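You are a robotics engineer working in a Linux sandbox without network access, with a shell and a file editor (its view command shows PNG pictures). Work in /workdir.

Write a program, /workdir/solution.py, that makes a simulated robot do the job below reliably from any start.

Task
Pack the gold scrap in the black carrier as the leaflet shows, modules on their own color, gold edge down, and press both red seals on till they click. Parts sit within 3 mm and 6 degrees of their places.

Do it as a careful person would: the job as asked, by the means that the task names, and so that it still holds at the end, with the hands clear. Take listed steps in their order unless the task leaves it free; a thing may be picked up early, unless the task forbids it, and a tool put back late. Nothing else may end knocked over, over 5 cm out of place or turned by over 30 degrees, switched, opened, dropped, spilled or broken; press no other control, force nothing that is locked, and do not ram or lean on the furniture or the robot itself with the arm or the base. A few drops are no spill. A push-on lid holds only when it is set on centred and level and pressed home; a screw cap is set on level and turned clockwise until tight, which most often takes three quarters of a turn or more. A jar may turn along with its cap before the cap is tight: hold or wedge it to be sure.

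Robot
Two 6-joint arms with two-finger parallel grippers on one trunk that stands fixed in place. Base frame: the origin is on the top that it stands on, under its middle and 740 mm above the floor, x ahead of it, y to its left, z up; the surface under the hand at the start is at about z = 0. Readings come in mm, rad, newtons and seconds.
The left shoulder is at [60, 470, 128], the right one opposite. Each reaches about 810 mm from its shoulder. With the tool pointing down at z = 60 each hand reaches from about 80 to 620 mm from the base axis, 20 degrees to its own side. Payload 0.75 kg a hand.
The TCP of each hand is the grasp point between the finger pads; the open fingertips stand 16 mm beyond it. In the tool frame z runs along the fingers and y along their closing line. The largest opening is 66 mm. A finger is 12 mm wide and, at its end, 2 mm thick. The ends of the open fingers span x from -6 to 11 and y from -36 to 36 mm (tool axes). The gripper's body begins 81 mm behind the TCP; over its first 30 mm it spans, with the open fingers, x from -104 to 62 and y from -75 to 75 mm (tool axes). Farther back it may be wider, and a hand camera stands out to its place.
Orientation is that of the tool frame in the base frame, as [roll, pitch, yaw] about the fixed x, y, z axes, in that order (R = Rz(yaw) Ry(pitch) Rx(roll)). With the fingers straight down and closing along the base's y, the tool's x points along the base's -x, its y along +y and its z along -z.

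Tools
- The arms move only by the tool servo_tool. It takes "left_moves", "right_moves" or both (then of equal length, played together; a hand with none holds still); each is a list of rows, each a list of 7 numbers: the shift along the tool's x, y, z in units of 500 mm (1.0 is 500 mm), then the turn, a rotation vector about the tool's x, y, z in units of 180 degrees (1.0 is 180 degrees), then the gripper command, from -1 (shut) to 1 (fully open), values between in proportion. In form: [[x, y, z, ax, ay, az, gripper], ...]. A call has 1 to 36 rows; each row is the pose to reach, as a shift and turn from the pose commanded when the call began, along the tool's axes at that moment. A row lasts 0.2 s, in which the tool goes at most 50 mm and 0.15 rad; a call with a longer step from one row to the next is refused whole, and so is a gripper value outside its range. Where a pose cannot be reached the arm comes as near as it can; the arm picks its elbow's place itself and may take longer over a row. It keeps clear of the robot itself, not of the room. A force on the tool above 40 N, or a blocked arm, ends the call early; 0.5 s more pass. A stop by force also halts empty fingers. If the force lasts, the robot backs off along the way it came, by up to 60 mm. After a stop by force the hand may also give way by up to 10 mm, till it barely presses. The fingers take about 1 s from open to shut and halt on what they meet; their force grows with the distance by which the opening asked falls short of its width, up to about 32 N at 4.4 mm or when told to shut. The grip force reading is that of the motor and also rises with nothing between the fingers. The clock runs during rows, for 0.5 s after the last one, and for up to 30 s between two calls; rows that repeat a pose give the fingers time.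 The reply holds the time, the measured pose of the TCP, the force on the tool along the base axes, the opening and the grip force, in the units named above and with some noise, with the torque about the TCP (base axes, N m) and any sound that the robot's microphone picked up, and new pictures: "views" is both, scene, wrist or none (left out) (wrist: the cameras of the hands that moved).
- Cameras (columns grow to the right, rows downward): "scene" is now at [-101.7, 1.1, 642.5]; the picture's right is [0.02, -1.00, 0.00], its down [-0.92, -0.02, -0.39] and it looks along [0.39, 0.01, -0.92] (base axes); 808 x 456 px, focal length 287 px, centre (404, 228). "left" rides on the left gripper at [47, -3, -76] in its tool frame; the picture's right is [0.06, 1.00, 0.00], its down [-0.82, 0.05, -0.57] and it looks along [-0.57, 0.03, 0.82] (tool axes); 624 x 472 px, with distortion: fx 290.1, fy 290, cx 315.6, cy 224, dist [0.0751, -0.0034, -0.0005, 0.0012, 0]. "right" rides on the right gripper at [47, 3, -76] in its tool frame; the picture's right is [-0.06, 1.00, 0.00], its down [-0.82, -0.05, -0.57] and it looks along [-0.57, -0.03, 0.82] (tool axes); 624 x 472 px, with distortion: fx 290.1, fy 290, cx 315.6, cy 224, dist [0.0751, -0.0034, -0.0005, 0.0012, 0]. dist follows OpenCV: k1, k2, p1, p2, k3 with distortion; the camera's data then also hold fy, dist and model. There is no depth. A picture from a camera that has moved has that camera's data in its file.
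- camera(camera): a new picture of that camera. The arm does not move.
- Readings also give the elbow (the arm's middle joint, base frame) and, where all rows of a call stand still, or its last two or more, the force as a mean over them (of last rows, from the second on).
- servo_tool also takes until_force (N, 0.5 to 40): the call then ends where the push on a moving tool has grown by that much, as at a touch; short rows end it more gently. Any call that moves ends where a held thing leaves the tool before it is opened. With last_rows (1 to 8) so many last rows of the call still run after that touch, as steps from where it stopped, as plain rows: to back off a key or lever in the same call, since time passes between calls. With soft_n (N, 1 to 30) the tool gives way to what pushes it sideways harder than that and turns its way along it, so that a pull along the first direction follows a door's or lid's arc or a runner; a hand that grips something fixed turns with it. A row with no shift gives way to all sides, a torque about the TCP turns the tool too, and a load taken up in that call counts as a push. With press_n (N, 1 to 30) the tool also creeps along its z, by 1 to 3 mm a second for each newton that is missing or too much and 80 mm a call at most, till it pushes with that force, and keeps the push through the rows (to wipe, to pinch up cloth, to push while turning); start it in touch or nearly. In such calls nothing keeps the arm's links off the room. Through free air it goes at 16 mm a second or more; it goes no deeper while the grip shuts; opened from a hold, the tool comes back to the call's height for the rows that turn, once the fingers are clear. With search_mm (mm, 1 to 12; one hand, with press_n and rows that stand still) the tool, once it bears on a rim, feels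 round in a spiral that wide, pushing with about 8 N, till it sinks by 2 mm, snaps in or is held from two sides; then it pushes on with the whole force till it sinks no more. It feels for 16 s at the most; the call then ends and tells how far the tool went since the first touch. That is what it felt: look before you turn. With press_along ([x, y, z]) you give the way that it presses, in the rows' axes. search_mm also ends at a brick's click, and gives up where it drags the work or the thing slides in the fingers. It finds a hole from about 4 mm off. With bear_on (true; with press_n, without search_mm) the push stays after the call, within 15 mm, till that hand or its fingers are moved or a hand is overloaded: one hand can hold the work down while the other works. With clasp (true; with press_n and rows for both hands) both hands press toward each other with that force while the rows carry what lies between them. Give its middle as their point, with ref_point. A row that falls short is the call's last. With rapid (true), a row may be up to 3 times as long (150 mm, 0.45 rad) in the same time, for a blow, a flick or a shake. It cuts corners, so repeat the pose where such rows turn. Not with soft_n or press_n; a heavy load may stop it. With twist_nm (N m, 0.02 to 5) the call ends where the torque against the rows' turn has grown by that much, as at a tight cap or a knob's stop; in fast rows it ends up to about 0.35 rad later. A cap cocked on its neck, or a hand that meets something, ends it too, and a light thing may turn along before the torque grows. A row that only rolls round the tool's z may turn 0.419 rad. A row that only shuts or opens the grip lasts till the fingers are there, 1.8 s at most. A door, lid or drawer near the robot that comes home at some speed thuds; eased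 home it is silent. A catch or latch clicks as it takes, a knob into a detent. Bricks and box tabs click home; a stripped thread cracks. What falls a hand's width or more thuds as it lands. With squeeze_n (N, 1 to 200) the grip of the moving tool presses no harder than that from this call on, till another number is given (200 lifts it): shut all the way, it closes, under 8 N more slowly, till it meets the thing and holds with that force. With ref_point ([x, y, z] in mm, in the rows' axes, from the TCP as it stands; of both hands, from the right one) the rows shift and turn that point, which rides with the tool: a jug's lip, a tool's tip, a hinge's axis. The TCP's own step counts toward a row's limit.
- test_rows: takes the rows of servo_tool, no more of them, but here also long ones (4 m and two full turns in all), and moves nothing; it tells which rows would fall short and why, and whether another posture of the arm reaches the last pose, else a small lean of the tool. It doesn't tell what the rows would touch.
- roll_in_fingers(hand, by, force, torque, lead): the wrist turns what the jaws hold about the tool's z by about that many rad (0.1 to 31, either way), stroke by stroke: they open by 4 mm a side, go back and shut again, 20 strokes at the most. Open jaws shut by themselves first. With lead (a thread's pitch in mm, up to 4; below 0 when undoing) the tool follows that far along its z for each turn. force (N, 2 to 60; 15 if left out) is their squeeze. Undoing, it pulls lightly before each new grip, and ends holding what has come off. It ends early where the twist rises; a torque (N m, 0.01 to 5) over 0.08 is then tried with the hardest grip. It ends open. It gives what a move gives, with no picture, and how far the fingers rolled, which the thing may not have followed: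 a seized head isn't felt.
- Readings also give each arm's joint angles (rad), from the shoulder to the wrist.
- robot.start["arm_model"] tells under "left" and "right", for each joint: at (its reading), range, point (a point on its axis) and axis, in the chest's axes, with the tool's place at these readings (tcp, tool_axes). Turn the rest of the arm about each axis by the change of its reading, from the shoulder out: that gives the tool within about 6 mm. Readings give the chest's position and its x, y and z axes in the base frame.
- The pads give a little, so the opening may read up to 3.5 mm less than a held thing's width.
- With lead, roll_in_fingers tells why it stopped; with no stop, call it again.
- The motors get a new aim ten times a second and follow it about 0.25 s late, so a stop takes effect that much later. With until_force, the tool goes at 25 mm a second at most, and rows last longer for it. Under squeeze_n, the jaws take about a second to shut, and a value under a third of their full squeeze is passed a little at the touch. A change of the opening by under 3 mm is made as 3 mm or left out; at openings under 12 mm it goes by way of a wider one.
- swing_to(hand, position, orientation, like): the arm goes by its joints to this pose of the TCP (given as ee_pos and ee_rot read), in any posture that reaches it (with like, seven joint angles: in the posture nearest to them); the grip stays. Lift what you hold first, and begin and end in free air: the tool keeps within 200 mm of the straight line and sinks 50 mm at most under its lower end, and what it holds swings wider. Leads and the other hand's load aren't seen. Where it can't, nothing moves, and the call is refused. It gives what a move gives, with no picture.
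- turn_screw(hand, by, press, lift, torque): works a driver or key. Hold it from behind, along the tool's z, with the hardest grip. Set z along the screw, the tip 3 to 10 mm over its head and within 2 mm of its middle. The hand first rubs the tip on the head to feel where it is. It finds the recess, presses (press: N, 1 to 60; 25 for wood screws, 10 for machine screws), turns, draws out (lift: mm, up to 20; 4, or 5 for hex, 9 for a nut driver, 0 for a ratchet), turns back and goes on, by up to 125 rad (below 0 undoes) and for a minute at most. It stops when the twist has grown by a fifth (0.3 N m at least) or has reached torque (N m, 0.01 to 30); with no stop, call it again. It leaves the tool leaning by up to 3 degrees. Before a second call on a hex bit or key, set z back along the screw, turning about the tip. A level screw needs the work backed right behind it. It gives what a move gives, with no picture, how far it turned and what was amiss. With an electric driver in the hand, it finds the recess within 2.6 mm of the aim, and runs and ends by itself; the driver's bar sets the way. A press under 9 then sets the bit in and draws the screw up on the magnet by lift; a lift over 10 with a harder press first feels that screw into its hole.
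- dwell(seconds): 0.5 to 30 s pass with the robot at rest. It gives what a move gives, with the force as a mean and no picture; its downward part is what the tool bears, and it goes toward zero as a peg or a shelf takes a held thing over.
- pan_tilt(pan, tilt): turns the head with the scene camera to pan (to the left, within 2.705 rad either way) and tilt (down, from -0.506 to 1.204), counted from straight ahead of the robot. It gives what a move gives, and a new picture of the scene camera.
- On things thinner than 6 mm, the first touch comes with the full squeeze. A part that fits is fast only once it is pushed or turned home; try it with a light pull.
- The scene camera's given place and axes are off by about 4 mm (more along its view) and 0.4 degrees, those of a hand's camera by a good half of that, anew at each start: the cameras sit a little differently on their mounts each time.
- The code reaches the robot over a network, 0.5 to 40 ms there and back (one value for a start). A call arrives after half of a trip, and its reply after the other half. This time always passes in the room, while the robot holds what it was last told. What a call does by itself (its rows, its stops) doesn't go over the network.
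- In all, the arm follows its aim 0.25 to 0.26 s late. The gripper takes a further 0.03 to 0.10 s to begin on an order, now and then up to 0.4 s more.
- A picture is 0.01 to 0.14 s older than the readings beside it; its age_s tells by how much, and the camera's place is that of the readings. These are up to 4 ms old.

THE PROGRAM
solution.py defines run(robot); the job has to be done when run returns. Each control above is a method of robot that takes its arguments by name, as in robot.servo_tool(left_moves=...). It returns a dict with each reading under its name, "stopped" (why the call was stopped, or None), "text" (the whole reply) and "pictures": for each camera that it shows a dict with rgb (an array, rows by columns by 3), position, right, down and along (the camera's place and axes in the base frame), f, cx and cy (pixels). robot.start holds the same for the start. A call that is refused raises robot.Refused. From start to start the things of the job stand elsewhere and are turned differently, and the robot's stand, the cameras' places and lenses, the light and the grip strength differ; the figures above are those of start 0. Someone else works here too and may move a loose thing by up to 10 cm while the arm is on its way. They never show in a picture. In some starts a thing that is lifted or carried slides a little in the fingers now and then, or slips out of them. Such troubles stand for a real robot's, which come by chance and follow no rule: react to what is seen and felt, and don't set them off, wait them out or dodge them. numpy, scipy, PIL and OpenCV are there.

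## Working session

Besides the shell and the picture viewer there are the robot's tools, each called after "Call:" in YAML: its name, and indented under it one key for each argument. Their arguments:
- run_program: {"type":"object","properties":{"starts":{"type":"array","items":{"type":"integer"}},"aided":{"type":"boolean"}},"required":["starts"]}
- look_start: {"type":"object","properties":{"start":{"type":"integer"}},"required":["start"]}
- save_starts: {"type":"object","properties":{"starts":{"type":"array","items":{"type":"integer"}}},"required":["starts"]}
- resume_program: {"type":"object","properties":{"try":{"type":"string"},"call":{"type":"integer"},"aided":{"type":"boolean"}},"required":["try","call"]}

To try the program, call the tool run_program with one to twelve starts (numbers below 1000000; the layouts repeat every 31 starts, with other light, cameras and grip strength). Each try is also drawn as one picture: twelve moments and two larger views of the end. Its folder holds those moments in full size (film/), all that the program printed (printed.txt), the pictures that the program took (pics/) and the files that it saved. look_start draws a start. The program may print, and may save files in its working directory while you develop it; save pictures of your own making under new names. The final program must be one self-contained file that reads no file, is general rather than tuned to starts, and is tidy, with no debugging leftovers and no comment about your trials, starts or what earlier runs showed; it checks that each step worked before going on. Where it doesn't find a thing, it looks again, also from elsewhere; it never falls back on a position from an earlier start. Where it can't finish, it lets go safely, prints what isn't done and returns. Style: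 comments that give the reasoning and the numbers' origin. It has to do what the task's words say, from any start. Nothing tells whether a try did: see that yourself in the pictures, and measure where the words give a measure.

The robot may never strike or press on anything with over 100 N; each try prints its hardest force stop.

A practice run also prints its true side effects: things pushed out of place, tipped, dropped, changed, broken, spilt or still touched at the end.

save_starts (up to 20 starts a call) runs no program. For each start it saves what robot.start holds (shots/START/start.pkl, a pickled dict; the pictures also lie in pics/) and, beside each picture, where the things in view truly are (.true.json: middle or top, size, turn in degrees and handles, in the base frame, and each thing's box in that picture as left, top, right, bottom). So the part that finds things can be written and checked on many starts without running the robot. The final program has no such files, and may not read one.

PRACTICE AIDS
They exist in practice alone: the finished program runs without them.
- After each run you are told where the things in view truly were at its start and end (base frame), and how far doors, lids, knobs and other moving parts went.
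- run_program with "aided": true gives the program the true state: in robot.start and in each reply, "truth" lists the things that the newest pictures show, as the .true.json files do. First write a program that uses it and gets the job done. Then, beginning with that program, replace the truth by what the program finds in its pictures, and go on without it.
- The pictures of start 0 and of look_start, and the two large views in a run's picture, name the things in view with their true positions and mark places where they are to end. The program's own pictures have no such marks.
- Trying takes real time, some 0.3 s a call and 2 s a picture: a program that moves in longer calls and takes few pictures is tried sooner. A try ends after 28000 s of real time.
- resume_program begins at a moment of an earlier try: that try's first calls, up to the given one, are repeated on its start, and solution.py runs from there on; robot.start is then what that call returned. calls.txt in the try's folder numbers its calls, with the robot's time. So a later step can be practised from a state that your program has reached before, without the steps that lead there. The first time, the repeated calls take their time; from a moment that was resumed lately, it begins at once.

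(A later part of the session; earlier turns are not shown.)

```bash
cd /workdir && cat src/s7_job.py
```

```text
# ----------------------------------------------------------------------------
# The job
# ----------------------------------------------------------------------------
# The leaflet's steps: what goes where, in the carrier's frame.
STEPS = ([(MODULES[i // 3], shift(x, 0, FLOOR) @ turn(2, np.pi / 2)) for i, x in enumerate(SLOT_X)]
         + [(kind, shift(PAD_X[kind], y, PAD_TOP)) for kind in PAD_X for y in (-PAD_Y, PAD_Y)]
         + [("bar", shift(BAR_X, 0, FLOOR + MODULE_HEIGHT)), ("lid", shift(z=FLOOR))]
         + [("seal", shift(x, 0, SEAL_SEAT)) for x in (-STUD_X, STUD_X)])
# How far above its seat each kind first meets the carrier.
ENTRY = {"green module": SLOT_TOP - FLOOR, "blue module": SLOT_TOP - FLOOR,
         "large chip": GUIDE_TOP - PAD_TOP, "small chip": GUIDE_TOP - PAD_TOP,
         "bar": POST_TOP - FLOOR - MODULE_HEIGHT, "lid": STUD_TOP - FLOOR, "seal": STUD_TOP - SEAL_SEAT}
# Below this height a part is in its guides, and drops the rest of the way when it is let go.
GUIDED = {kind: (0.75 if kind in MODULES else 0.4 if kind in CHIP_HALF else 0.6) * height
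          for kind, height in ENTRY.items()}
# A part counts as down when no corner seems higher than this: the cameras tell heights to 1 or 2 mm,
# and a part that has missed its seat rests at its ENTRY.
DOWN_BY = {"green module": 8, "blue module": 8, "large chip": 2.7, "small chip": 2.7, "bar": 3.5, "lid": 8, "seal": 6.5}
# A load's pose in the tool frame: the pads fix all but sliding and pivoting between them.
IN_GRIP = np.array([1.5, 0.3, 1.5, 0.006, 0.03, 0.004])
SLID = np.array([4, 0.2, 4, 0.004, 0.02, 0.004])
JOSTLED = np.array([1.5, 1.5, 0, 0, 0, 0.01])               # the carrier is loose and yields to any push
LET_GO = np.array([1.5, 1.5, 2, 0.04, 0.04, 0.03])
SEAL_FORCES = range(8, 37, 4)       # seals take 5 to about 25 N, and the joints' friction swallows some
TRIES = 12


def footprint(thing):
    x, y, z, half_x, half_y, half_z = thing.shape.boxes[0]
    if thing.kind == "seal":
        half_x = half_y = 0
    return np.c_[rectangle(x, y, half_x, half_y), np.full(4, z - half_z)]


def slid(load):
    """The doubt in a load's pose once it has touched something.  A round seal pivots most easily."""
    axis = EYE[1, :3] * (0.35 if load.kind == "seal" else 0.1)
    return np.vstack([np.diag(SLID), np.r_[np.cross(axis, load.local()[:3, 3] - TIP), axis]])


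def outlook(T, away):
    """The pose, HOVER away from the grasp T, for a first look.

    Tipped toward its camera, the hand would look over the thing; so it draws back until the thing
    lies at most 25 mm toward the camera from the fingertips, some 28 degrees off the picture's middle.
    """
    side = T[:3, 0] - away * (T[:3, 0] @ away)
    excess = max(0, -HOVER * (T[:3, 0] @ away) - 25)
    return shift(*(HOVER * away + excess * side / (side @ side))) @ T


class Packer:
    def __init__(self, robot):
        self.cell = Cell(robot)
        self.kalman, self.watchers, self.steps = self.cell.kalman, [], list(STEPS)
        self.setbacks = 0       # troubles since the last pick

    # -- exact positioning ----------------------------------------------------
    def home_in(self, arm, target, points, tolerance, observe, away=UP):
        """Approach again and again until these tool points are within tolerance of their place."""
        def miss():
            off = apply(arm.world(), points) - apply(target(), points)
            along = off @ away
            return max(norm(off - np.outer(along, away)).max() / tolerance, abs(along).max() / 2.5)

        first = shift(*(7 * away)) @ target()       # the first may miss by 6 mm any way
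        arm.approach(first, away)
        arm.learn(first, 1.0)
        observe()
        short = []
        for attempt in range(14):
            arm.approach(target(), away)
            arm.learn(target(), 0.6 if attempt < 2 else 0.4)
            off = gap(arm.world(), target())[:3]
            short.append(off @ away > 4)        # twice what it scatters by
            if attempt and (norm(off) > 10 or all(short[-2:])):
                break                   # something is in the way
            allowed = 1 + max(0, attempt - 3) / 8
            if miss() < allowed:        # the readings alone show when to go round again
                observe()
                if miss() < 1.2 * allowed:
                    return
        raise Trouble(f"the {arm.side} hand does not settle where it should")

    def sight(self, arm, thing):
        """See the thing where it is expected.  One in the other hand is there for sure, however poorly it shows."""
        held = isinstance(thing.parent, Arm)
        doubt = slid(thing) if held else STANDING if thing.kind in MODULES else PUSHED
        if not self.cell.track(self.cell.look(arm), thing, doubt, 0.3 if thing.kind in MODULES else 0.5) and not held:
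            thing.lost = True
            raise Trouble(f"the {thing.kind} is not where it was")

    def check_grip(self, arm):
        thing = arm.held
        if arm.width < max(1.2, arm.grasp.width - 5):               # the pads give by up to 3.5 mm
            thing.put(thing.world(), ASKEW)
            thing.lost, arm.held = True, None
            raise Trouble(f"the {thing.kind} has slipped out")

    def check_load(self, arm, view):
        """See how the load sits in the fingers now."""
        self.check_grip(arm)
        self.kalman.loosen(arm.held.block, slid(arm.held) / 20)
        self.cell.track(view, arm.held, slid(arm.held), 0.35)
        arm.grasp.T = inv(arm.held.local())

    def check_own_load(self, arm):
        self.check_grip(arm)
        if not arm.grasp.on_rim:
            self.check_load(arm, self.cell.look(arm))

    # -- taking and leaving ---------------------------------------------------
    def take(self, arm, thing, grasp, away):
        """From a first look at a distance to closed fingers."""
        def target(height):
            return shift(*(height * away)) @ thing.world() @ grasp.T

        arm.opening = OPEN
        thing.shunned.append((arm, target(0)))
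        self.cell.make_room(arm, target(0))
        self.cell.travel(arm, outlook(target(0), away))
        self.sight(arm, thing)
        arm.grip(grasp.opening)
        tips = TIP + np.array([[0, -1, 0], [0, 1, 0]]) * grasp.opening / 2
        self.home_in(arm, lambda: target(6), tips, 1.8, lambda: None, away)
        # A module that lies flat is caught only by fingertips that slide along its support.
        arm.follow(arm.glide(target(6), target(-2 if thing.kind in MODULES and not grasp.on_rim else 0)))
        arm.grip(0)
        if not max(1.2, grasp.width - 5) < arm.width < grasp.width + 1.5:
            arm.grip(grasp.opening)
            arm.back_off(away, HOVER)
            thing.lost = thing.parent is None
            raise Trouble(f"the fingers missed the {thing.kind}")
        # Closing centres the thing and squares it to the pads; the rest stays as it was.
        in_hand = gap(inv(arm.world()) @ thing.world(), inv(grasp.T))
        thing.put(nudged(inv(grasp.T), in_hand * [1, 0, 1, 0, 1, 0]), IN_GRIP, arm)
        arm.held, arm.grasp = thing, copy.copy(grasp)
        thing.shunned.pop()

    def pick(self, arm, thing, grasp):
        closing = (thing.world() @ grasp.T)[:3, 1]
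        self.take(arm, thing, grasp, unit(UP - closing * closing[2]))   # as upright as the pads' gap allows
        self.setbacks = 0
        arm.back_off(UP, HOVER)
        self.check_own_load(arm)

    def release(self, arm):
        arm.press_down(0)               # stop pressing first, or the hand would jump as it opens
        thing, T = arm.held, arm.held.world()
        arm.grip(arm.grasp.opening)
        arm.held = None
        thing.put(T, LET_GO)
        arm.back_off(UP, HOVER)
        arm.grip(OPEN)

    def set_down(self, arm, spot):
        """Leave the load on a free spot of the table."""
        thing = arm.held
        self.cell.make_room(arm, spot @ inv(thing.local()))
        self.cell.travel(arm, raised(spot @ inv(thing.local()), HOVER))
        self.check_own_load(arm)
        T = spot @ inv(thing.local())
        self.home_in(arm, lambda: raised(T, 6), apply(thing.local(), footprint(thing)), 3, lambda: None)
        arm.follow(arm.glide(raised(T, 6), raised(T, -1)))
        self.release(arm)
        thing.put(spot, RESTING)
        self.sight(arm, thing)

    def lay_down(self, arm):
        """Leave the load, if there is one, on the table, however it may lie then."""
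        thing = arm.held
        plan = thing and Planner(self.cell, thing).resting()
        if plan:
            self.set_down(arm, plan[3])
            thing.lost = True

    def hand_over(self, giver, meeting, grasp):
        thing, taker, given = giver.held, self.cell.other(giver), giver.grasp
        self.cell.park(taker)
        self.cell.travel(giver, meeting @ inv(thing.local()))
        self.check_own_load(giver)
        self.take(taker, thing, grasp, -(thing.world() @ grasp.T)[:3, 2])
        giver.held = None
        giver.grip(given.opening)
        giver.back_off(-giver.world()[:3, 2], HOVER)
        giver.opening = OPEN
        self.cell.park(giver)
        self.check_own_load(taker)

    # -- seating --------------------------------------------------------------
    def post_watcher(self, arm, goal):
        """Bring the other hand's camera to where it sees the load at its goal from the side."""
        thing, other = arm.held, self.cell.other(arm)
        points = apply(goal, thing.shape.boxes[-2:, :3] if thing.kind == "lid" else thing.shape.boxes[:1, :3])
        self.watchers = []
        if thing.kind in (*CHIP_HALF, "seal"):      # their own hand's camera sees these best
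            return
        for point in sorted(points, key=lambda point: norm(point - other.shoulder)):      # the lid: one of its tabs
            def cost(camera):
                ray = camera[:3, 3] - point
                facing = abs(unit(ray) @ goal[:3, 1]) if thing.kind in MODULES else 1
                return norm(ray) / 100 + 6 * (1 - facing) if facing > 0.55 else np.inf

            found = self.cell.viewpoint(point, (220, 270, 320, 370), [other], cost,
                                        arm.work_space(goal @ inv(thing.local())))
            if found and self.cell.way(*found)[0] >= 0:
                other.opening = OPEN
                self.cell.travel(*found)
                self.watchers = [other]
                return

    def watch_carrier(self, eyes):
        """Pictures from these hands, in which the carrier must be where it was."""
        views = [self.cell.look(eye) for eye in eyes]
        if self.steps[0][0] in CHIP_HALF:
            # From close over a pad, little shows but the carrier's end, and a shadow can pass for that.
            for view, chip in itertools.product(views, self.cell.things):
                if chip.packed and chip.kind in CHIP_HALF:
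                    self.cell.track(view, chip, None)
        seen = [self.cell.track(view, self.cell.carrier, PUSHED, 0.6) for view in views]
        if False in seen and True not in seen:
            self.cell.carrier.lost = True
            raise Trouble("the carrier is not where it was")
        return views

    def observe(self, arm):
        """Refine the carrier and the arm's load with both cameras."""
        eyes = self.watchers + [arm]
        self.check_grip(arm)
        for eye, view in zip(eyes, self.watch_carrier(eyes)):
            if eye is not arm or not arm.grasp.on_rim:
                self.check_load(arm, view)

    def misfit(self, thing, seat):
        """How far each corner of the thing is from its place."""
        return apply(thing.world(), footprint(thing)) - apply(self.cell.carrier.world() @ seat, footprint(thing))

    def way_in(self, arm, seat):
        """The load's poses, in the carrier's frame, from just above its seat to a light push on it."""
        depth = ENTRY[arm.held.kind]
        if arm.held.kind not in MODULES:
            halt = [3] * (arm.held.kind == "seal")      # a seal that has missed its stud bears no push
            return [raised(seat, height) for height in [depth + 4] + halt + [-1]]
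        # The slot's end walls have no lead-in and leave about 1 mm of play.  So the module dips by
        # 4 degrees, its lower corner goes in 3 mm short of the wall, and a slant brings that corner
        # against the wall before the other one, 9 mm higher, goes in.
        end = np.sign(arm.grasp.T[0, 3])
        dipped = shift(end * MODULE_HALF) @ turn(1, end * 4 * DEG) @ shift(-end * MODULE_HALF)
        slant = [seat @ shift(end * (0.45 * sunk - 2.2), 0, depth - sunk) @ dipped for sunk in (-4, 10)]
        return slant + [raised(seat, -4)]

    def lower(self, arm, seat):
        """Bring the load down into its seat.

        The hand scatters by about 1 mm, as much as the seats' play, and its joints' slack swallows any
        small correction.  So a load that lands on a rim is lifted and brought down anew.
        """
        thing, carrier, way = arm.held, self.cell.carrier, self.way_in(arm, seat)

        def tool(T):
            return carrier.world() @ T @ inv(thing.local())

        self.cell.make_room(arm, tool(seat))
        self.cell.travel(arm, raised(tool(way[0]), 42))
        self.post_watcher(arm, carrier.world() @ seat)
        self.observe(arm)
        away = carrier.world()[:3, :3] @ unit(gap(way[0], way[1])[:3])
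        fickle = thing.kind in (*MODULES, "seal")       # these pivot in the fingers when they miss
        # Unless it succeeds, this pose is shunned; a fickle part has but one go a time, so it gets a second.
        shunned = list(thing.shunned)
        thing.shunned += [(arm, tool(seat))] * (self.setbacks > 0 or not fickle)
        self.home_in(arm, lambda: tool(way[0]), apply(thing.local(), footprint(thing)), 1.1 if fickle else 1.5,
                     lambda: self.observe(arm), away)

        def descend(a, b, anew):
            down = arm.glide(tool(a), tool(b))
            if anew:
                arm.approach(tool(a), away, down)
            else:
                arm.follow(down)
            self.kalman.loosen(carrier.block, JOSTLED)
            self.observe(arm)
            heights = self.misfit(thing, seat)[:, 2]
            height = heights.max() if b is way[-1] else heights.min()
            return height < GUIDED[thing.kind] or thing.kind == "seal" and self.cell.clicked

        for attempt in range(1 if fickle else 8):
            if all(descend(a, b, attempt > 0) for a, b in zip(way, way[1:])):
                thing.shunned = shunned
                return
            miss = gap(carrier.world() @ seat, thing.world()) * [1, 1, 0, 0, 0, 1]
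            if not fickle:
                arm.learn(nudged(thing.world(), miss) @ inv(thing.local()), 0.5)
            arm.back_off(UP, 30)
        raise Trouble(f"the {thing.kind} does not go down into its place")

    def press(self, arm):
        """Press on a seal, no harder than it takes to make it click."""
        limit = 26 if arm.held else 36      # beyond the first it slides in the fingers; at 40 N the robot stops
        with contextlib.suppress(Collision):
            for force in SEAL_FORCES:
                if not self.cell.clicked and norm(arm.reply[arm.side + "_force"]) < limit:
                    arm.press_down(force)

    def insert(self, arm, seat):
        thing = arm.held
        self.lower(arm, seat)
        if thing.kind == "seal":
            self.press(arm)
        self.release(arm)
        self.kalman.loosen(self.cell.carrier.block, JOSTLED)
        thing.put(seat, LET_GO, self.cell.carrier)
        self.verify(thing, seat, self.watch_carrier(self.watchers + [arm]))

    def press_home(self, seal):
        """Press a seal that sits on its stud, but has not clicked, with shut fingertips."""
        _, arm, grasp = min(Planner(self.cell, seal).holds, key=lambda hold: hold[0], default=(None,) * 3)
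        if not arm:
            raise Trouble("no hand gets at the seal")

        # Leaning tips touch with one corner.  Off the seal's middle, it would cock the seal on its stud.
        corner = TIP - (4.8 * np.sign(round(grasp.T[2, 0], 1)), 0, 0)

        def above():    # that corner 7 mm over its top
            return seal.world() @ pose(grasp.T[:3, :3], (0, 0, SEAL_HEIGHT + 7)) @ shift(*-corner)

        arm.opening = OPEN
        self.cell.make_room(arm, above())
        self.cell.travel(arm, raised(above(), 45))
        self.sight(arm, seal)
        arm.grip(0)
        self.home_in(arm, above, corner[None], 1.2, lambda: None)
        arm.follow(arm.glide(above(), raised(above(), -9)))
        self.press(arm)
        arm.press_down(0)
        arm.back_off(UP, HOVER)
        if not self.cell.clicked:
            raise Trouble("the seal has not clicked")

    def in_place(self, thing, seat):
        """Whether the thing, as last seen, is down in this seat."""
        # The seats leave 1 mm of play, so a part that is down and near is within the task's 3 mm.
        near = (20, 6) if thing.kind in MODULES else 5      # where a module is along its length is hard to read

        def fits(T):
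            off = self.misfit(thing, T)
            aside = abs(off[:, :2] @ (self.cell.carrier.world() @ T)[:2, :2]).max(0)
            height = off[:, 2].max() - min(0, off[:, 2].min())      # no corner can really be below its seat
            return height < DOWN_BY[thing.kind] and (aside < near).all()

        standing = not (thing.lost or isinstance(thing.parent, Arm)) and thing.world()[2, 2] > 0.9
        return standing and any(map(fits, turned_copies(thing.kind, seat)))

    def verify(self, thing, seat, views):
        """Tell from these pictures, or else from a new one, whether a part is down in its seat.

        Pulling at a part that sits right would do harm, so the fit is not let loose: the seated pose
        is weighed only against those with one end or both caught on the seat's rim.
        """
        cell, height = self.cell, ENTRY[thing.kind]
        tip, lean = np.arcsin(height / 2 / thing.shape.boxes[0, 3]), min(0.1, 3 / thing.shape.extent)
        doubt = np.array([1.5, 1.5, 2.5, lean, lean, 0.03])

        def support(T):
            thing.put(T, doubt, cell.carrier)
            fits = [Fit(self.kalman, view, thing, cell.things) for view in views]
            return sum(fit.evidence - fit.surprise / 10 for fit in fits) + 0.5 * (T is seat)

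        perched = [raised(seat, height)] + [raised(seat, height / 2) @ turn(axis, side * tip) for side in (-1, 1)
                                            for axis in ((0, 1) if thing.kind in CHIP_HALF else (1,))]
        for last in (False, True):
            thing.put(max([seat] + perched, key=support), doubt, cell.carrier)
            seen = any([cell.track(view, thing, None, 0.35) for view in views])
            if seen and self.in_place(thing, seat):
                thing.put(seat, LET_GO / 2, cell.carrier)
                return
            if not last:
                cameras = [view.world() for view in views]
                views = [cell.look_at(thing.centre(), 190 + thing.shape.extent / 2, unlike=cameras)]
                cell.track(views[0], cell.carrier, PUSHED, 0.6)
        thing.lost = not seen
        raise Trouble(f"the {thing.kind} does not sit right")

    # -- the steps ------------------------------------------------------------
    def fetch(self, thing, seat):
        """Get the thing into a hand that can seat it, if need be by way of the other hand or the table."""
        for _ in range(4):
            planner = Planner(self.cell, thing)
            goals = turned_copies(thing.kind, self.cell.carrier.world() @ seat)
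            plan = direct = planner.direct(planner.holds, goals)
            if not direct or direct[0] > 7:     # awkward: a stretched arm, a steep lean or a tight squeeze
                passing = thing.kind in MODULES or thing.kind == "bar" and thing.world()[2, 2] < 0.5
                detour = planner.handover(goals) if passing else planner.relay(goals)
                if detour and (not direct or detour[0] + 5 < direct[0]):
                    plan = detour
            plan = plan or planner.resting()
            if not plan:
                thing.lost = not isinstance(thing.parent, Arm)      # a new look may place it better
                break
            _, arm, grasp, *place = plan
            if not arm.held:
                self.pick(arm, thing, grasp)
            if plan is direct:
                return
            (self.hand_over if len(place) == 2 else self.set_down)(arm, *place)
        raise Trouble(f"no hand can bring the {thing.kind} to its place")

    def pack(self, thing, seat):
        cell = self.cell
        if isinstance(thing.parent, Arm) and self.setbacks >= 3:    # it may not sit in the fingers as it seems to
            self.lay_down(thing.parent)
        for lost in (t for t in (cell.carrier, thing) if t.lost):
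            cell.find(lost, lost.centre())
        seats = turned_copies(thing.kind, seat)
        if self.in_place(thing, seat) or thing.kind == "seal" and cell.clicked:
            self.verify(thing, min(seats, key=lambda T: norm(gap(cell.carrier.world() @ T, thing.world())[3:])), [])
        else:
            self.fetch(thing, seat)
            arm, planner = thing.parent, Planner(cell, thing)

            def cost(option):
                T = cell.carrier.world() @ option
                return reach_cost(arm, T @ arm.grasp.T) + planner.risk(arm, T, arm.grasp)

            self.insert(arm, min(seats, key=cost))
        if thing.kind == "seal" and not cell.clicked:
            self.press_home(thing)
        thing.packed = True

    def regroup(self):
        """After a trouble: note what has been lost and get the hands clear of the things."""
        for arm in self.cell.arms:
            arm.lead = -SAG
            with contextlib.suppress(Trouble):
                if arm.world()[2, 3] < 75:
                    arm.back_off(UP, 50)
            try:
                if arm.held:
                    self.check_grip(arm)
            except Trouble as trouble:
                print(trouble)

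    def persist(self, step, *arguments):
        """Try a step again and again, but do not keep running into something."""
        tries = TRIES
        while True:
            try:
                return step(*arguments)
            except Trouble as trouble:
                print(trouble)
                self.setbacks += 1
                self.regroup()
                tries -= TRIES / 3 if isinstance(trouble, Collision) else 1
                if tries <= 0:
                    raise

    def work(self):
        cell = self.cell
        for arm in cell.arms:
            arm.swing(arm.park_pose())
            arm.parked = True
        self.persist(cell.survey_table)
        for arm in cell.arms:
            self.persist(cell.calibrate, arm)
        self.persist(cell.survey_rack)
        self.persist(cell.survey_chips)
        while self.steps:
            kind, seat = self.steps[0]
            goal = (cell.carrier.world() @ seat)[:3, 3]
            thing = min((t for t in cell.all(kind) if not t.packed), key=lambda t: (t.lost, norm(t.centre() - goal)))
            cell.clicked = False
            self.persist(self.pack, thing, seat)
            self.steps.pop(0)

    def finish(self):
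        """Lay down whatever is still held and take the hands away."""
        for arm in self.cell.arms:
            with contextlib.suppress(Trouble):
                self.persist(self.lay_down, arm)
        for arm in self.cell.arms:
            with contextlib.suppress(Trouble):
                self.cell.park(arm)


def run(robot):
    packer = Packer(robot)
    try:
        with contextlib.suppress(Trouble):      # each trouble has been printed as it came
            packer.work()
    finally:
        packer.finish()
        print("Not done: " + ", ".join(kind for kind, _ in packer.steps) if packer.steps else "Packed and sealed.")
```

```bash
cd /workdir && ls -d */ | head -50; ls tries 2>/dev/null | tail -15; cat dev/lg.sh; cat build.sh; cat dev/debug.py
```

```text
__pycache__/
dev/
pics/
runs/
shots/
src/
src_013/
src_017/
src_018/
src_019/
src_024/
src_028/
src_032/
src_034/
start0/
v/
#!/bin/sh
# lg.sh run from to : compact log
f=/workdir/runs/$1/log.txt
awk -v a=${2:-0} -v b=${3:-99999} '$1+0>=a && $1+0<=b && $2 ~ /^#/' $f | sed -E 's/^ *([0-9]+)\.[0-9] #[0-9]+ +/\1 /; s/\[ +/[/g; s/ +/ /g; s/\. / /g; s/ \]/]/g; s/ module/M/g; s/ chip/C/g; s/ tilt 0.0//; s/true yaw/ty/; s/-0 /0 /g' | cut -c1-${W:-190}
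#!/bin/sh
cd /workdir; cat src/s[0-9]*.py > solution.py
[ "$1" = final ] || cat dev/debug.py $1 >> solution.py
python3 -m py_compile solution.py && wc -l solution.py


# ============================ development only ===============================
import pickle, time, traceback, os
np.set_printoptions(suppress=True, precision=2, linewidth=220)
_LOG = open('log.txt', 'w'); _D = dict(cell=None, n=0, calls=0, t=0.0, truth=None, depth=0)
def L(*a): print(f"{_D['t']:6.1f} #{_D['calls']}", *a, file=_LOG, flush=True)
class _Rob:
    def __init__(s, r): s._r = r; s.start = r.start; s.Refused = r.Refused
    def __getattr__(s, name):
        f = getattr(s._r, name)
        def g(**kw):
            try: r = f(**kw)
            except Exception as e: L('   !!', name, 'refused', e); raise
            _D['calls'] += 1; _D['t'] = r.get('time', _D['t'])
            if r.get('pictures'): _D['truth'] = r.get('truth'); _D['pic'] = list(r['pictures'].values())[0]
            odd = [l for l in r['text'].split('\n') if l and not l.startswith(('left_', 'right_', 'chest', 'head', 'time', 'truth', 'left joints allow', 'right joints allow', 'stops so far', 'stopped in'))]
            if name not in ('camera', 'pan_tilt') and (odd or r['stopped']): L('   !!', name, r['stopped'], odd)
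            return r
        return g
class _P(pickle.Pickler):
    def persistent_id(s, o):
        if isinstance(o, _Rob) or getattr(o, '__name__', '') == 'call': return 'robot'
        if isinstance(o, Shape): return 'shape ' + next((k for k, v in SHAPES.items() if v is o), '')
        if isinstance(o, type) and o.__module__ == __name__: return 'class ' + o.__name__
def _name(t): return f"{t.kind}{[u for u in _D['cell'].things if u.kind == t.kind].index(t) if t in _D['cell'].things else '?'}"
def _fmt(T):
    return f"{T[:3, 3].round(1)} yaw {np.degrees(np.arctan2(T[1, 0], T[0, 0])):.1f} tilt {np.degrees(np.arccos(np.clip(T[2, 2], -1, 1))):.1f}"
_NM = {'carrier': 'shipping carrier', 'green module': 'memory module', 'blue module': 'memory module', 'large chip': 'large ceramic chip', 'small chip': 'small ceramic chip', 'bar': 'keeper bar', 'lid': 'carrier lid', 'seal': 'press seal'}
_H = {'carrier': 26, 'green module': 15, 'blue module': 15, 'large chip': 4, 'small chip': 4, 'bar': 7.8, 'lid': 37, 'seal': 8.3}
def _truth(t):
    tr = _D['truth']
    if not tr or t.kind not in _NM: return ''
    tr = [o for o in (tr if isinstance(tr, list) else tr['things']) if o['name'] == _NM[t.kind]]
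    if not tr: return ''
    c = apply(t.world(), [0, 0, _H[t.kind]]); o = min(tr, key=lambda o: norm(c - o['centre']))
    return f"ERR {(c - o['centre']).round(1)} true yaw {o['yaw']} tilt {o['tilt']}"
def _overlay(view, extra=()):
    im = (255 * (view.rgb[:, :, ::-1] / 255.) ** 0.65).astype('uint8').copy(); ts = _D['cell'].things + [t for t in extra if t not in _D['cell'].things]
    for t in ts:
        rows, uv, n = view.outline(t.shape, inv(view.world()) @ t.world(), [(inv(view.world()) @ o.world(), o.shape.boxes) for o in ts + view.hands if o is not t])
        for u in uv: im[int(round(u[1])), int(round(u[0]))] = (0, 255, 255)
    cv2.imwrite(f"ov{view.n:03d}.jpg", im, [cv2.IMWRITE_JPEG_QUALITY, 93])
def _wrap(cls, name, before=None, after=None):
    f = getattr(cls, name)
    def g(s, *a, **k):
        if before: before(s, *a, **k)
        r = f(s, *a, **k)
        if after: after(r, s, *a, **k)
        return r
    setattr(cls, name, g)
def _snap(view, cell, arm=None, **k):
    _D['n'] += 1; view.n = _D['n']; side = arm.side if isinstance(arm, Arm) else 'scene'
    keep = [a.reply for a in cell.arms]
    for a in cell.arms: a.reply = None
    pic = dict(_D['pic']); pic['rgb'] = cv2.imencode('.png', pic['rgb'])[1]
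    with open(f"st{view.n:03d}.pkl", 'wb') as f: _P(f).dump(dict(cell=cell, side=side, pic=pic, truth=_D['truth'], call=_D['calls']))
    for a, r in zip(cell.arms, keep): a.reply = r
    L(f"  look {view.n} {side}"); _overlay(view)
_wrap(Cell, 'look', after=_snap); _wrap(Cell, 'overview', after=_snap)
_wrap(Cell, '__init__', before=lambda s, r: _D.update(cell=s))
_FITS = []
_wrap(Fit, '__init__', after=lambda r, s, *a, **k: _FITS.append(f"{s.hits}/{s.expected}e{s.evidence:.1f}s{getattr(s, 'surprise', 0):.1f}"))
def _tr(r, cell, view, t, *a, **k):
    L(f"   {'ok  ' if r else 'FAIL'} {_name(t)} {' '.join(_FITS[:2] + _FITS[2:][-1:])} {_fmt(t.world())}", f"nudge {cell.kalman.x[t.block] * [1, 1, 1, 57.3, 57.3, 57.3]}" if isinstance(t.parent, Arm) else '', _truth(t)); _overlay(view, [t])
for n in ('track', 'detect'): _wrap(Cell, n, before=lambda *a, **k: _FITS.clear(), after=_tr)
def _ap(r, arm, T, *a, **k): L(f"  approach {arm.side[0]} miss {gap(arm.world(), T) * [1, 1, 1, 1e3, 1e3, 1e3]} lead {(arm.lead * 1e3).round(0)} q2 {arm.q[2]:.2f}")
_wrap(Arm, 'learn', before=lambda s, *a: _ap(None, s, *a))
_wrap(Arm, 'approach', before=lambda s, T, away, on=(): L('  approach-try') if len(on) else None)
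_wrap(Arm, 'grip', after=lambda r, arm, o: L(f"  grip {arm.side[0]} {o:.0f} -> {arm.width} F {arm.reply[arm.side + '_grasp_force']}"))
def _mf(r, s, t, seat):
    arm = t.parent if isinstance(t.parent, Arm) else None
    if not arm and (norm(r.mean(0)) > 25 or _D.get('mf') == (_D['calls'], tuple(r.mean(0).round(1))) or abs(r[:, :2]).max() > 25): return
    _D['mf'] = (_D['calls'], tuple(r.mean(0).round(1)))
    L(f"  misfit {r.mean(0).round(1)} z {r[:, 2].round(1)}", f"F {arm.reply[arm.side + '_force']} w {arm.width} aim-q {gap(arm.aim, forward(arm.shoulder, arm.q + arm.lead))[:3].round(1)}" if arm else '')
_wrap(Packer, 'misfit', after=_mf)
if hasattr(Packer, 'report'): _wrap(Packer, 'report', before=lambda s, t, seat, seen: s.misfit(t, seat))
def _arg(a):
    if isinstance(a, Arm): return a.side
    if isinstance(a, Thing): return _name(a)
    if isinstance(a, Grasp): return f"G({apply(a.T, TIP).round(0)} z {a.T[:3, 2]} x {a.T[:3, 0]})"
    if isinstance(a, np.ndarray) and a.shape == (4, 4): return _fmt(a)
    return str(a)[:60]
for cls, names in ((Packer, 'pack take set_down hand_over insert release verify regroup press_home'), (Cell, 'park find calibrate hunt')):
    for n in names.split():
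        if hasattr(cls, n): _wrap(cls, n, before=lambda s, *a, n=n, **k: None if n == 'park' and a[0].parked else L(n.upper() if n == 'pack' else n, *map(_arg, a)))
_RF = []
_wrap(Hunt, 'refined', after=lambda r, s, *a: _RF.append(f"{r[0]:.1f}/{r[1]:.2f}"))
def _cc(r, h, *a):
    L(f"   {'FOUND' if r else 'NOTYET'} {_name(h.thing)} v{len(h.views)} {' '.join(_RF)} {_fmt(h.thing.world())}", _truth(h.thing))
    for v, _ in h.views: _overlay(v, [h.thing])
_wrap(Hunt, 'conclude', before=lambda *a: _RF.clear(), after=_cc)
for n in ('direct', 'relay', 'resting', 'handover'):
    _wrap(Planner, n, after=lambda r, s, *a, n=n: None if n == 'direct' and a[0] is not s.holds or n == 'direct' and len(a[1]) and a[1][0][2, 3] == 0 else L('  plan', n, len(s.holds), f'{r[0]:.1f}' if r else None))
_wrap(Trouble, '__init__', before=lambda s, *a: L('TROUBLE', *a))
_run = run
def run(robot):
    t0 = time.time()
    try: _run(_Rob(robot))
    except Exception: traceback.print_exc(limit=-4); L(traceback.format_exc())
    L('END real', round(time.time() - t0), 'cpu', round(time.process_time()), 'rss', __import__('resource').getrusage(0).ru_maxrss // 1024, [(a.side, (a.kalman.x[a.offsets] * 1e3).round(0), a.kalman.x[a.mount_error]) for a in _D['cell'].arms])
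_wrap(Arm, 'press_down', before=lambda s, f: _D.update(z=s.world()[:3, 3]), after=lambda r, s, f: f and L('  pressed', s.world()[:3, 3] - _D['z'], s.reply[s.side + '_force'], s.width))
```

```bash
cd /workdir && ls runs | tail -10; ls runs/035_start129 | grep -v -E '^(ov|st)[0-9]'; grep -n -E '#(48[0-9]|49[0-9]|50[0-9]|51[0-9]|52[0-9]|53[0-2]) ' runs/035_start129/log.txt | cut -c1-220 | head -90
```

```text
034_start139
034_start26
035_start100
035_start112
035_start116
035_start120
035_start125
035_start129
035_start133
035_start135
calls.txt
film
film.png
log.txt
pics
printed.txt
solution.py
626: 998.0 #480   look 142 left
627: 998.0 #480    ok   carrier0 157/158e8.5s0.9 [183.7 104.8   0.2] yaw -84.9 tilt 0.1  ERR [ 0.7 -0.1  0.2] true yaw -85.0 tilt 0
628: 998.0 #480 verify large chip1 [ 48.  -38.   13.4] yaw -90.0 tilt 0.0 [<<run_path>.View object at 0x7f2126d07b10>]
629: 998.0 #480    ok   large chip1 103/104e3.8s0.9 [150.6  52.6  12.4] yaw -174.6 tilt 0.4  ERR [ 1.5 -0.4 -1.6] true yaw 95.0 tilt 0
630: 998.0 #480   misfit [ 0.4 -1.  -1.3] z [-1.4 -1.4 -1.1 -1.1] 
631: 998.0 #480 PACK large chip0 [48.  38.  13.4] yaw 0.0 tilt 0.0
632: 998.0 #480   plan direct 160 0.5
633: 998.0 #480 take right large chip0 G([-0.  0.  2.] z [ 0.17  0.   -0.98] x [-0.98  0.   -0.17]) [-0.  0.  1.]
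634:1003.5 #482   look 143 right
635:1003.5 #482    ok   large chip0 108/108e4.3s1.3 [ 433.1 -210.4   16.5] yaw 4.8 tilt 0.1  ERR [2.1 2.6 0.5] true yaw -86.0 tilt 0
636:1004.7 #483   grip r 60 -> 59.8 F 0.1
637:1007.2 #484   approach r miss [ 0.76  3.77  4.05  7.94 -5.82  6.47] lead [ -0. -12.  -8.  -0.  -0.  -0.] q2 1.70
638:1010.0 #485   approach r miss [ 0.93 -1.44  0.25  2.51 -2.44 -0.51] lead [-4. -9.  1. -4. -3.  5.] q2 1.73
639:1012.3 #487   grip r 0 -> 47.9 F 20.8
640:1014.0 #489   look 144 right
641:1014.0 #489    ok   large chip0 94/97e3.9s4.0 [ 431.8 -216.6   66.3] yaw 3.7 tilt 1.4 nudge [ 1.32 -0.02  5.81  0.04  0.84 -0.02] ERR [1.8 2.5 1.3] true yaw -87.0 tilt 1
642:1014.0 #489 insert right [48.  38.  13.4] yaw 180.0 tilt 0.0
643:1014.0 #489 park left
644:1023.6 #493    !! servo_tool stopped in row 8 (right hand): the held thing left the tool; the commanded pose is now the measured one []
645:1025.1 #495 DROP large chip0 carry 9 [377.1 -89.4  99.7] yaw 40.7 tilt 3.2 0.0
646:1025.1 #495 TROUBLE the right arm was stopped: dropped on purpose: left the tool
647:1025.1 #495 regroup
648:1025.1 #495 TROUBLE the large chip has slipped out
649:1025.1 #495 PACK large chip0 [48.  38.  13.4] yaw 0.0 tilt 0.0
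650:1025.1 #495 find large chip0 [377.29 -89.16 104.89]
651:1025.1 #495 hunt large chip0 [377.29 -89.16 104.89] True
652:1027.3 #497   look 145 right
653:1027.3 #497    FAIL carrier0 0/0e0.0s0.0 0/0e0.0s0.0 [183.7 104.8   0.2] yaw -84.9 tilt 0.1  ERR [ 0.7 -0.2  0.2] true yaw -85.0 tilt 0
654:1034.3 #500   look 146 right
655:1034.3 #500    FAIL carrier0 0/0e0.0s0.0 0/0e0.0s0.0 [183.7 104.8   0.2] yaw -84.9 tilt 0.1  ERR [ 0.7 -0.2  0.2] true yaw -85.0 tilt 0
656:1040.7 #503   look 147 right
657:1040.7 #503    FAIL carrier0 0/0e0.0s0.0 0/0e0.0s0.0 [183.7 104.8   0.2] yaw -84.9 tilt 0.1  ERR [ 0.7 -0.2  0.2] true yaw -85.0 tilt 0
658:1040.7 #503    FOUND large chip0 v3 -0.1/0.37 -0.1/0.38 1.1/0.68 0.0/0.40 1.0/0.60 [385.7 -96.2   6.6] yaw 39.4 tilt 0.0 ERR [1.7 1.8 0.6] true yaw -50.0 tilt 4
659:1040.7 #503   plan direct 112 0.6
660:1040.7 #503 take right large chip0 G([-0.  0.  2.] z [ 0.17  0.   -0.98] x [-0.98  0.   -0.17]) [ 0. -0.  1.]
661:1058.8 #506   look 148 right
662:1058.8 #506    ok   large chip0 92/107e3.5s1.8 89/107e3.2s1.6 [386.  -95.8   6.1] yaw 39.4 tilt 0.3  ERR [2.1 2.2 0.1] true yaw -50.0 tilt 4
663:1060.1 #507   grip r 60 -> 59.8 F 0.0
664:1062.6 #508   approach r miss [  20.18  -94.1     9.76   -5.96   -5.39 -433.25] lead [ -0. -12.  -8.  -0.  -0.  -0.] q2 1.75
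665:1065.1 #509   approach r miss [  14.89  -83.53    4.91   -4.79   15.95 -401.49] lead [ 20.   8. -28.  20.  20. -20.] q2 1.75
666:1067.7 #510   approach r miss [  12.48  -76.19    1.47   -6.36   33.67 -381.37] lead [ 32.  20. -40.  32.  32. -32.] q2 1.72
667:1067.7 #510 TROUBLE the right hand does not settle where it should
668:1067.7 #510 regroup
669:1069.8 #511 PACK large chip0 [48.  38.  13.4] yaw 0.0 tilt 0.0
670:1069.8 #511   plan direct 112 2.1
671:1069.8 #511 take right large chip0 G([0. 0. 3.] z [ 0.34 -0.   -0.94] x [ 0.94 -0.    0.34]) [ 0. -0.  1.]
672:1081.2 #515   look 149 right
673:1081.2 #515    ok   large chip0 52/64e2.7s1.7 53/64e2.7s1.1 [385.5 -95.5   6.1] yaw 39.4 tilt 0.4  ERR [1.5 2.5 0.1] true yaw -50.0 tilt 4
674:1082.4 #516   grip r 60 -> 59.8 F 0.1
675:1085.0 #517   approach r miss [  16.72  -90.17    8.4    -2.82   -7.82 -429.68] lead [ -0. -12.  -8.  -0.  -0.  -0.] q2 1.94
676:1087.5 #518   approach r miss [  16.83  -77.79    5.35    3.04   -1.24 -398.77] lead [ 20.   8. -28.  20.   3. -20.] q2 1.92
677:1090.0 #519   approach r miss [  15.78  -70.76    3.16    2.16   13.26 -386.48] lead [ 32.  20. -40.  32.   7. -32.] q2 1.90
678:1090.0 #519 TROUBLE the right hand does not settle where it should
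679:1090.0 #519 regroup
680:1092.1 #520 PACK large chip0 [48.  38.  13.4] yaw 0.0 tilt 0.0
681:1092.1 #520   plan direct 110 3.0
682:1092.1 #520 take right large chip0 G([-0.  0.  3.] z [ 0.    0.34 -0.94] x [-0.   -0.94 -0.34]) [0.01 0.   1.  ]
683:1098.0 #523   look 150 right
684:1098.0 #523    ok   large chip0 83/108e3.3s1.4 81/108e2.6s1.5 [385.5 -95.2   6.3] yaw 39.4 tilt 0.6  ERR [1.6 2.8 0.3] true yaw -50.0 tilt 4
685:1099.3 #524   grip r 60 -> 59.8 F 0.0
686:1101.8 #525   approach r miss [  18.35  -95.93    9.27   -8.58  -11.87 -431.89] lead [ -0. -12.  -8.  -0.  -0.  -0.] q2 1.74
687:1104.3 #526   approach r miss [  16.98  -89.64    4.44  -24.85   -8.33 -380.96] lead [ 20.   8. -28. -15.  20. -20.] q2 1.72
688:1106.9 #527   approach r miss [  11.64  -83.27    1.83  -27.27   -4.56 -354.3 ] lead [ 32.  20. -40. -16.  32. -32.] q2 1.71
689:1106.9 #527 TROUBLE the right hand does not settle where it should
690:1106.9 #527 regroup
691:1109.0 #528 PACK large chip0 [48.  38.  13.4] yaw 0.0 tilt 0.0
692:1109.0 #528   plan direct 110 2.7
693:1109.0 #528 take right large chip0 G([0. 0. 2.] z [ 0.    0.17 -0.98] x [0.   0.98 0.17]) [0.01 0.01 1.  ]
694:1117.1 #531   look 151 right
695:1117.1 #531    FAIL large chip0 0/0e0.0s0.0 0/0e0.0s0.0 [385.5 -95.2   6.3] yaw 39.4 tilt 0.6  ERR [1.6 2.8 0.3] true yaw -50.0 tilt 4
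696:1117.1 #531 TROUBLE the large chip is not where it was
697:1117.1 #531 regroup
698:1117.1 #531 PACK large chip0 [48.  38.  13.4] yaw 0.0 tilt 0.0
699:1117.1 #531 find large chip0 [385.57 -95.21  11.49]
700:1117.1 #531 hunt large chip0 [385.57 -95.21  11.49] True
```

```bash
cd /workdir && grep -n -E '#(57[0-9]|58[0-9]|59[0-9]|60[0-2]) ' runs/035_start125/log.txt | cut -c1-420 | head -70
```

```text
841:1155.3 #570   grip r 46 -> 46.1 F 0.0
842:1157.8 #571   approach r miss [-0.6   3.52  2.6   3.08 -7.06  2.54] lead [ -0. -12.  -8.  -0.  -0.  -0.] q2 1.11
843:1160.5 #572   approach r miss [ 0.36 -0.12 -0.48  0.55  2.68  0.78] lead [ -7. -11.   2.   0.  -3.  -6.] q2 1.12
844:1162.4 #574   grip r 0 -> 34.2 F 20.6
845:1164.1 #576   look 198 right
846:1164.1 #576    ok   small chip1 43/44e3.4s1.0 [ 343.1 -151.8   63.1] yaw -151.8 tilt 173.0 nudge [ 0.77 -0.04 -0.22  0.05  1.38 -0.06] ERR [ 4.6  2.4 -2.9] true yaw 28.0 tilt 174
847:1164.1 #576 set_down right [  94.8 -240.    17.5] yaw -118.0 tilt 90.0
848:1170.7 #579   look 199 right
849:1170.7 #579    ok   small chip1 39/43e3.1s1.5 44/44e3.5s0.7 [  96.2 -241.3   77. ] yaw 177.9 tilt 91.2 nudge [ 0.92 -0.04 -0.5   0.02  2.08 -0.07] ERR [ 5.2  1.7 -0.1] true yaw 10.0 tilt 91
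850:1173.5 #580   approach r miss [-0.51  0.26  0.53 -2.65  9.12  1.37] lead [ -6. -13.   4.  -0.  -4.  -4.] q2 2.43
851:1176.2 #581   approach r miss [ 0.12 -1.31  0.59  2.41  1.23 -1.32] lead [-3. -6.  5. -6. -1.  8.] q2 2.44
852:1177.3 #582 release right
853:1179.8 #584   grip r 46 -> 46.1 F 0.1
854:1182.6 #586   grip r 66 -> 65.9 F 0.0
855:1182.6 #587   look 200 right
856:1182.6 #587    ok   small chip1 26/27e2.2s0.3 26/27e2.2s0.3 [  94.2 -240.2   17.5] yaw -20.0 tilt 90.0  ERR [ 4.2  1.7 -0.5] true yaw 180.0 tilt 90
857:1182.6 #587   plan direct 28 None
858:1182.6 #587   plan relay 28 5.5
859:1182.6 #587 take right small chip1 G([0. 0. 4.] z [ 0.5  -0.   -0.87] x [ 0.87 -0.    0.5 ]) [0. 0. 1.]
860:1195.9 #589    !! servo_tool None ["right hand out of reach, approached as far as the arm can: row 1 (row 1: the arm would meet the robot's body; short by 5.0 mm and 0.105 rad)"]
861:1198.8 #591   look 201 right
862:1198.8 #591    ok   small chip1 53/101e0.7s1.4 56/101e0.9s0.5 [  93.8 -239.4   17.5] yaw 53.2 tilt 90.0  ERR [ 3.8  2.6 -0.5] true yaw 180.0 tilt 90
863:1200.1 #592   grip r 46 -> 46.1 F 0.1
864:1202.8 #593   approach r miss [   74.59  -116.23    67.68  -509.89 -1507.08  -779.37] lead [-4. -3.  2. -7. -1.  6.] q2 2.57
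865:1205.3 #594   approach r miss [   82.13  -116.36    81.54  -463.55 -1494.07  -786.16] lead [-24.  17. -18.  13.  19. -14.] q2 2.56
866:1208.1 #595   approach r miss [   83.26  -114.5     85.24  -441.63 -1493.04  -778.87] lead [-36.  29. -30.  25.  31. -26.] q2 2.56
867:1208.1 #595 TROUBLE the right hand does not settle where it should
868:1208.1 #595 regroup
869:1208.1 #595 PACK small chip1 [ 99.  -38.   13.4] yaw 0.0 tilt 0.0
870:1208.1 #595   plan direct 28 None
871:1208.1 #595   plan relay 28 6.8
872:1208.1 #595 take right small chip1 G([0. 0. 4.] z [ 0.64  0.   -0.77] x [-0.77  0.   -0.64]) [-0. -0.  1.]
873:1218.1 #596    !! servo_tool stopped in row 9 (right hand): the arm was blocked (hand on the robot's body); the commanded pose is now the measured one ["right hand out of reach, approached as far as the arm can: row 9 (row 9: the arm would meet the robot's body; short by 4.0 mm and 0.052 rad)"]
874:1218.1 #596 TROUBLE the right arm was stopped: stopped in row 9 (right hand): the arm was blocked (hand on the robot's body); the commanded pose is now the measured one
875:1218.1 #596 regroup
876:1218.1 #596 PACK small chip1 [ 99.  -38.   13.4] yaw 0.0 tilt 0.0
877:1218.1 #596   plan direct 28 None
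878:1218.1 #596   plan relay 28 10.7
879:1218.1 #596 take right small chip1 G([0. 0. 4.] z [ 0.5  -0.   -0.87] x [ 0.87 -0.    0.5 ]) [-0. -0.  1.]
880:1241.0 #599   look 202 right
881:1241.0 #599    ok   small chip1 78/80e5.3s1.3 [  93.2 -239.3   17.5] yaw -151.1 tilt 90.0  ERR [ 3.2  2.7 -0.5] true yaw 180.0 tilt 90
882:1242.1 #600   grip r 46 -> 46.1 F 0.0
883:1244.8 #601   approach r miss [  2.55   2.1    3.11  13.58 -16.85   2.65] lead [ -0. -12.  -8.  -0.  -0.  -0.] q2 2.22
884:1247.5 #602   approach r miss [-0.32 -0.42  0.34 -4.24  2.7  -1.55] lead [-1.  3. -1.  3.  0. -1.] q2 2.23
```

```bash
cd /workdir && grep -n -E '^ *(49[2-9]|50[0-9]|51[0-6])\b' runs/035_start129/calls.txt | cut -c1-260; head -5 runs/035_start129/calls.txt | cut -c1-300; cat dev/lib.py; cat dev/dropchips.py dev/drop.py
```

```text
492:492 1020.8 s swing_to
493:493 1023.6 s servo_tool
494:494 1024.3 s servo_tool
495:495 1025.1 s servo_tool
496:496 1027.3 s servo_tool
497:497 1027.3 s camera
498:498 1033.0 s servo_tool
499:499 1034.3 s servo_tool
500:500 1034.3 s camera
501:501 1040.0 s servo_tool
502:502 1040.7 s servo_tool
503:503 1040.7 s camera
504:504 1056.7 s servo_tool
505:505 1058.8 s servo_tool
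506:506 1058.8 s camera
507:507 1060.1 s servo_tool
508:508 1062.6 s servo_tool
509:509 1065.1 s servo_tool
510:510 1067.7 s servo_tool
511:511 1069.8 s servo_tool
512:512 1075.0 s servo_tool
513:513 1079.1 s servo_tool
514:514 1081.2 s servo_tool
515:515 1081.2 s camera
516:516 1082.4 s servo_tool
1 2.1 s swing_to
2 4.2 s swing_to
3 5.3 s pan_tilt
4 13.4 s servo_tool
5 13.4 s camera
"""loads the src parts as one module S, plus truth and drawing helpers"""
import glob,types,json,pickle,sys,time,numpy as np,cv2
sys.path.insert(0,'/workdir/dev')
from vw import *
np.set_printoptions(suppress=True,precision=2,linewidth=200)
S=types.ModuleType('S'); sys.modules['S']=S
for f in sorted(glob.glob('/workdir/src/s[0-9]*.py')): exec(compile(open(f).read(),f,'exec'),S.__dict__)
NAMES={'shipping carrier':'carrier','memory module':'module','large ceramic chip':'large chip','small ceramic chip':'small chip','keeper bar':'bar','carrier lid':'lid','press seal':'seal','packing leaflet':'leaflet'}
def shot(s):
    return pickle.load(open(f'/workdir/shots/{s}/start.pkl','rb')),json.load(open(f'/workdir/shots/{s}/pics/000_scene.true.json'))['things']
def campose(p):
    return S.pose(S.Rotation.from_matrix(np.array([p['right'],p['down'],p['along']]).T).as_matrix(),p['position'])
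def yaw(T): return np.degrees(np.arctan2(T[1,0],T[0,0]))
def overlay(view,things,k=1,g=0.7,col=(0,255,255)):
    im=cv2.resize(gam(np.ascontiguousarray(view.rgb[:,:,::-1]),g),None,fx=k,fy=k,interpolation=cv2.INTER_CUBIC)
    for t in things:
        X=S.inv(view.world())@t.world()
        rows,uv,n=view.outline(t.shape,X,[(S.inv(view.world())@o.world(),o.shape.boxes) for o in things+view.hands if o is not t],masked=t.kind!='fingers')
        for u in uv: cv2.circle(im,tuple(int(round(c)) for c in (u+.5)*k-.5),0 if k<2 else 1,col,-1)
    return im
class _U(pickle.Unpickler):
    def persistent_load(s,p):
        if p=='robot': return None
        k,n=p.split(' ',1)
        return getattr(S,n) if k=='class' else S.SHAPES.get(n)
def restore(run,n):
    """cell, view (as Cell.look/overview would give it), record"""
    d=_U(open(f'/workdir/runs/{run}'+f'/st{n:03d}.pkl','rb')).load(); c=d['cell']; [setattr(x,'shape',S.gripper_shape(x.width)) for x in c.arms]; [t.__dict__.setdefault('shunned',[]) for t in c.things]; p=d['pic']; p['rgb']=cv2.imdecode(p['rgb'],1)
    if d['side']=='scene':
        C=S.camera_pose(p); v=S.View(p,lambda x=None:C@S.nudged(S.EYE,(c.kalman.x if x is None else x)[c.head_error]),c.head_error)
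    else:
        a=d['arm']=c.arms[d['side']=='right']
        v=S.View(p,lambda x=None:a.world(x)@a.camera_mount(x),np.r_[a.unknowns(),a.mount_error],[c.other(a)]); v.mask_fingers(a.camera_mount(),max(a.width,0))
    return c,v,d
def fmt(T): return f"{T[:3,3].round(1)} yaw {yaw(T):.1f} tilt {np.degrees(np.arccos(np.clip(T[2,2],-1,1))):.1f}"
# ---- dev: drop things on purpose, to practise the recovery
_PH = dict(phase=None, plan={}, rng=None)
_CHANCE = {'green module': 0, 'blue module': 0, 'large chip': 0.7, 'small chip': 0.9, 'bar': 0, 'lid': 0, 'seal': 0}
def _phase(cls, name, phase):
    f = getattr(cls, name)
    def g(s, *a, **k):
        old = _PH['phase']; _PH['phase'] = phase
        try: return f(s, *a, **k)
        finally: _PH['phase'] = old
    setattr(cls, name, g)
_phase(Packer, 'pick', 'lift'); _phase(Cell, 'travel', 'carry'); _phase(Packer, 'home_in', 'hover')
_send = Arm.send
def _dsend(arm, aims, **o):
    t = arm.held
    if _PH['rng'] is None: _PH['rng'] = np.random.default_rng(int(abs(_D['cell'].arms[0].mount[:3, 3].sum() * 1e3 + _D['cell'].robot.start['left_ee_pos'][0] * 1e4)))
    R = _PH['rng']
    if t is not None and id(t) not in _PH['plan']: _PH['plan'][id(t)] = R.choice(['lift', 'carry', 'carry', 'carry']) if R.random() < _CHANCE[t.kind] else None
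    if t is None or _PH['plan'][id(t)] != _PH['phase'] or _PH['phase'] is None or len(aims) < 5 or arm.opening > 0: return _send(arm, aims, **o)
    _PH['plan'][id(t)] = None; k = int(R.integers(2, len(aims))); aims = (list(aims) + [aims[-1]] * 3)[:k + 3]
    steps = [inv(arm.aim) @ T for T in aims]; wide = arm.width + 9
    rows = [[*(D[:3, 3] / 500), *(rotvec(D) / np.pi), -1 if i < k else min(1, 2 * wide / OPEN - 1)] for i, D in enumerate(steps)]
    arm.call("servo_tool", **{arm.side + "_moves": np.array(rows).tolist()}); arm.aim = aims[-1]; arm.parked = False
    _send(arm, [arm.aim] * 1); _send(arm, [arm.aim] * 1)
    L('DROP', _name(t), _PH['phase'], k, _fmt(t.world()), arm.width)
    return 'dropped on purpose: left the tool'
Arm.send = _dsend
_persist = Packer.persist
def _dpersist(s, step, *a):
    try: return _persist(s, step, *a)
    except Trouble:
        if step.__name__ != 'g' or len(a) != 2: raise
        L('GAVE UP', _name(a[0])); print('GAVE UP', a[0].kind); a[0].packed = True; s.finish()
        if any(x.held for x in s.cell.arms): raise
Packer.persist = _dpersist
# ---- dev: drop things on purpose, to practise the recovery
_PH = dict(phase=None, plan={}, rng=None)
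_CHANCE = {'green module': 0.4, 'blue module': 0.4, 'large chip': 0.4, 'small chip': 0.4, 'bar': 0.5, 'lid': 0.6, 'seal': 0.6}
def _phase(cls, name, phase):
    f = getattr(cls, name)
    def g(s, *a, **k):
        old = _PH['phase']; _PH['phase'] = phase
        try: return f(s, *a, **k)
        finally: _PH['phase'] = old
    setattr(cls, name, g)
_phase(Packer, 'pick', 'lift'); _phase(Cell, 'travel', 'carry'); _phase(Packer, 'home_in', 'hover')
_send = Arm.send
def _dsend(arm, aims, **o):
    t = arm.held
    if _PH['rng'] is None: _PH['rng'] = np.random.default_rng(int(abs(_D['cell'].arms[0].mount[:3, 3].sum() * 1e3 + _D['cell'].robot.start['left_ee_pos'][0] * 1e4)))
    R = _PH['rng']
    if t is not None and id(t) not in _PH['plan']: _PH['plan'][id(t)] = R.choice(['lift', 'carry', 'carry', 'hover']) if R.random() < _CHANCE[t.kind] else None
    if t is None or _PH['plan'][id(t)] != _PH['phase'] or _PH['phase'] is None or len(aims) < 5 or arm.opening > 0: return _send(arm, aims, **o)
    _PH['plan'][id(t)] = None; k = int(R.integers(2, len(aims))); aims = (list(aims) + [aims[-1]] * 3)[:k + 3]
    steps = [inv(arm.aim) @ T for T in aims]; wide = arm.width + 9
    rows = [[*(D[:3, 3] / 500), *(rotvec(D) / np.pi), -1 if i < k else min(1, 2 * wide / OPEN - 1)] for i, D in enumerate(steps)]
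    arm.call("servo_tool", **{arm.side + "_moves": np.array(rows).tolist()}); arm.aim = aims[-1]; arm.parked = False
    _send(arm, [arm.aim] * 1); _send(arm, [arm.aim] * 1)
    L('DROP', _name(t), _PH['phase'], k, _fmt(t.world()), arm.width)
    return 'dropped on purpose: left the tool'
Arm.send = _dsend
_persist = Packer.persist
def _dpersist(s, step, *a):
    try: return _persist(s, step, *a)
    except Trouble:
        if step.__name__ != 'g' or len(a) != 2: raise
        L('GAVE UP', _name(a[0])); print('GAVE UP', a[0].kind); a[0].packed = True; s.finish()
        if any(x.held for x in s.cell.arms): raise
Packer.persist = _dpersist
```

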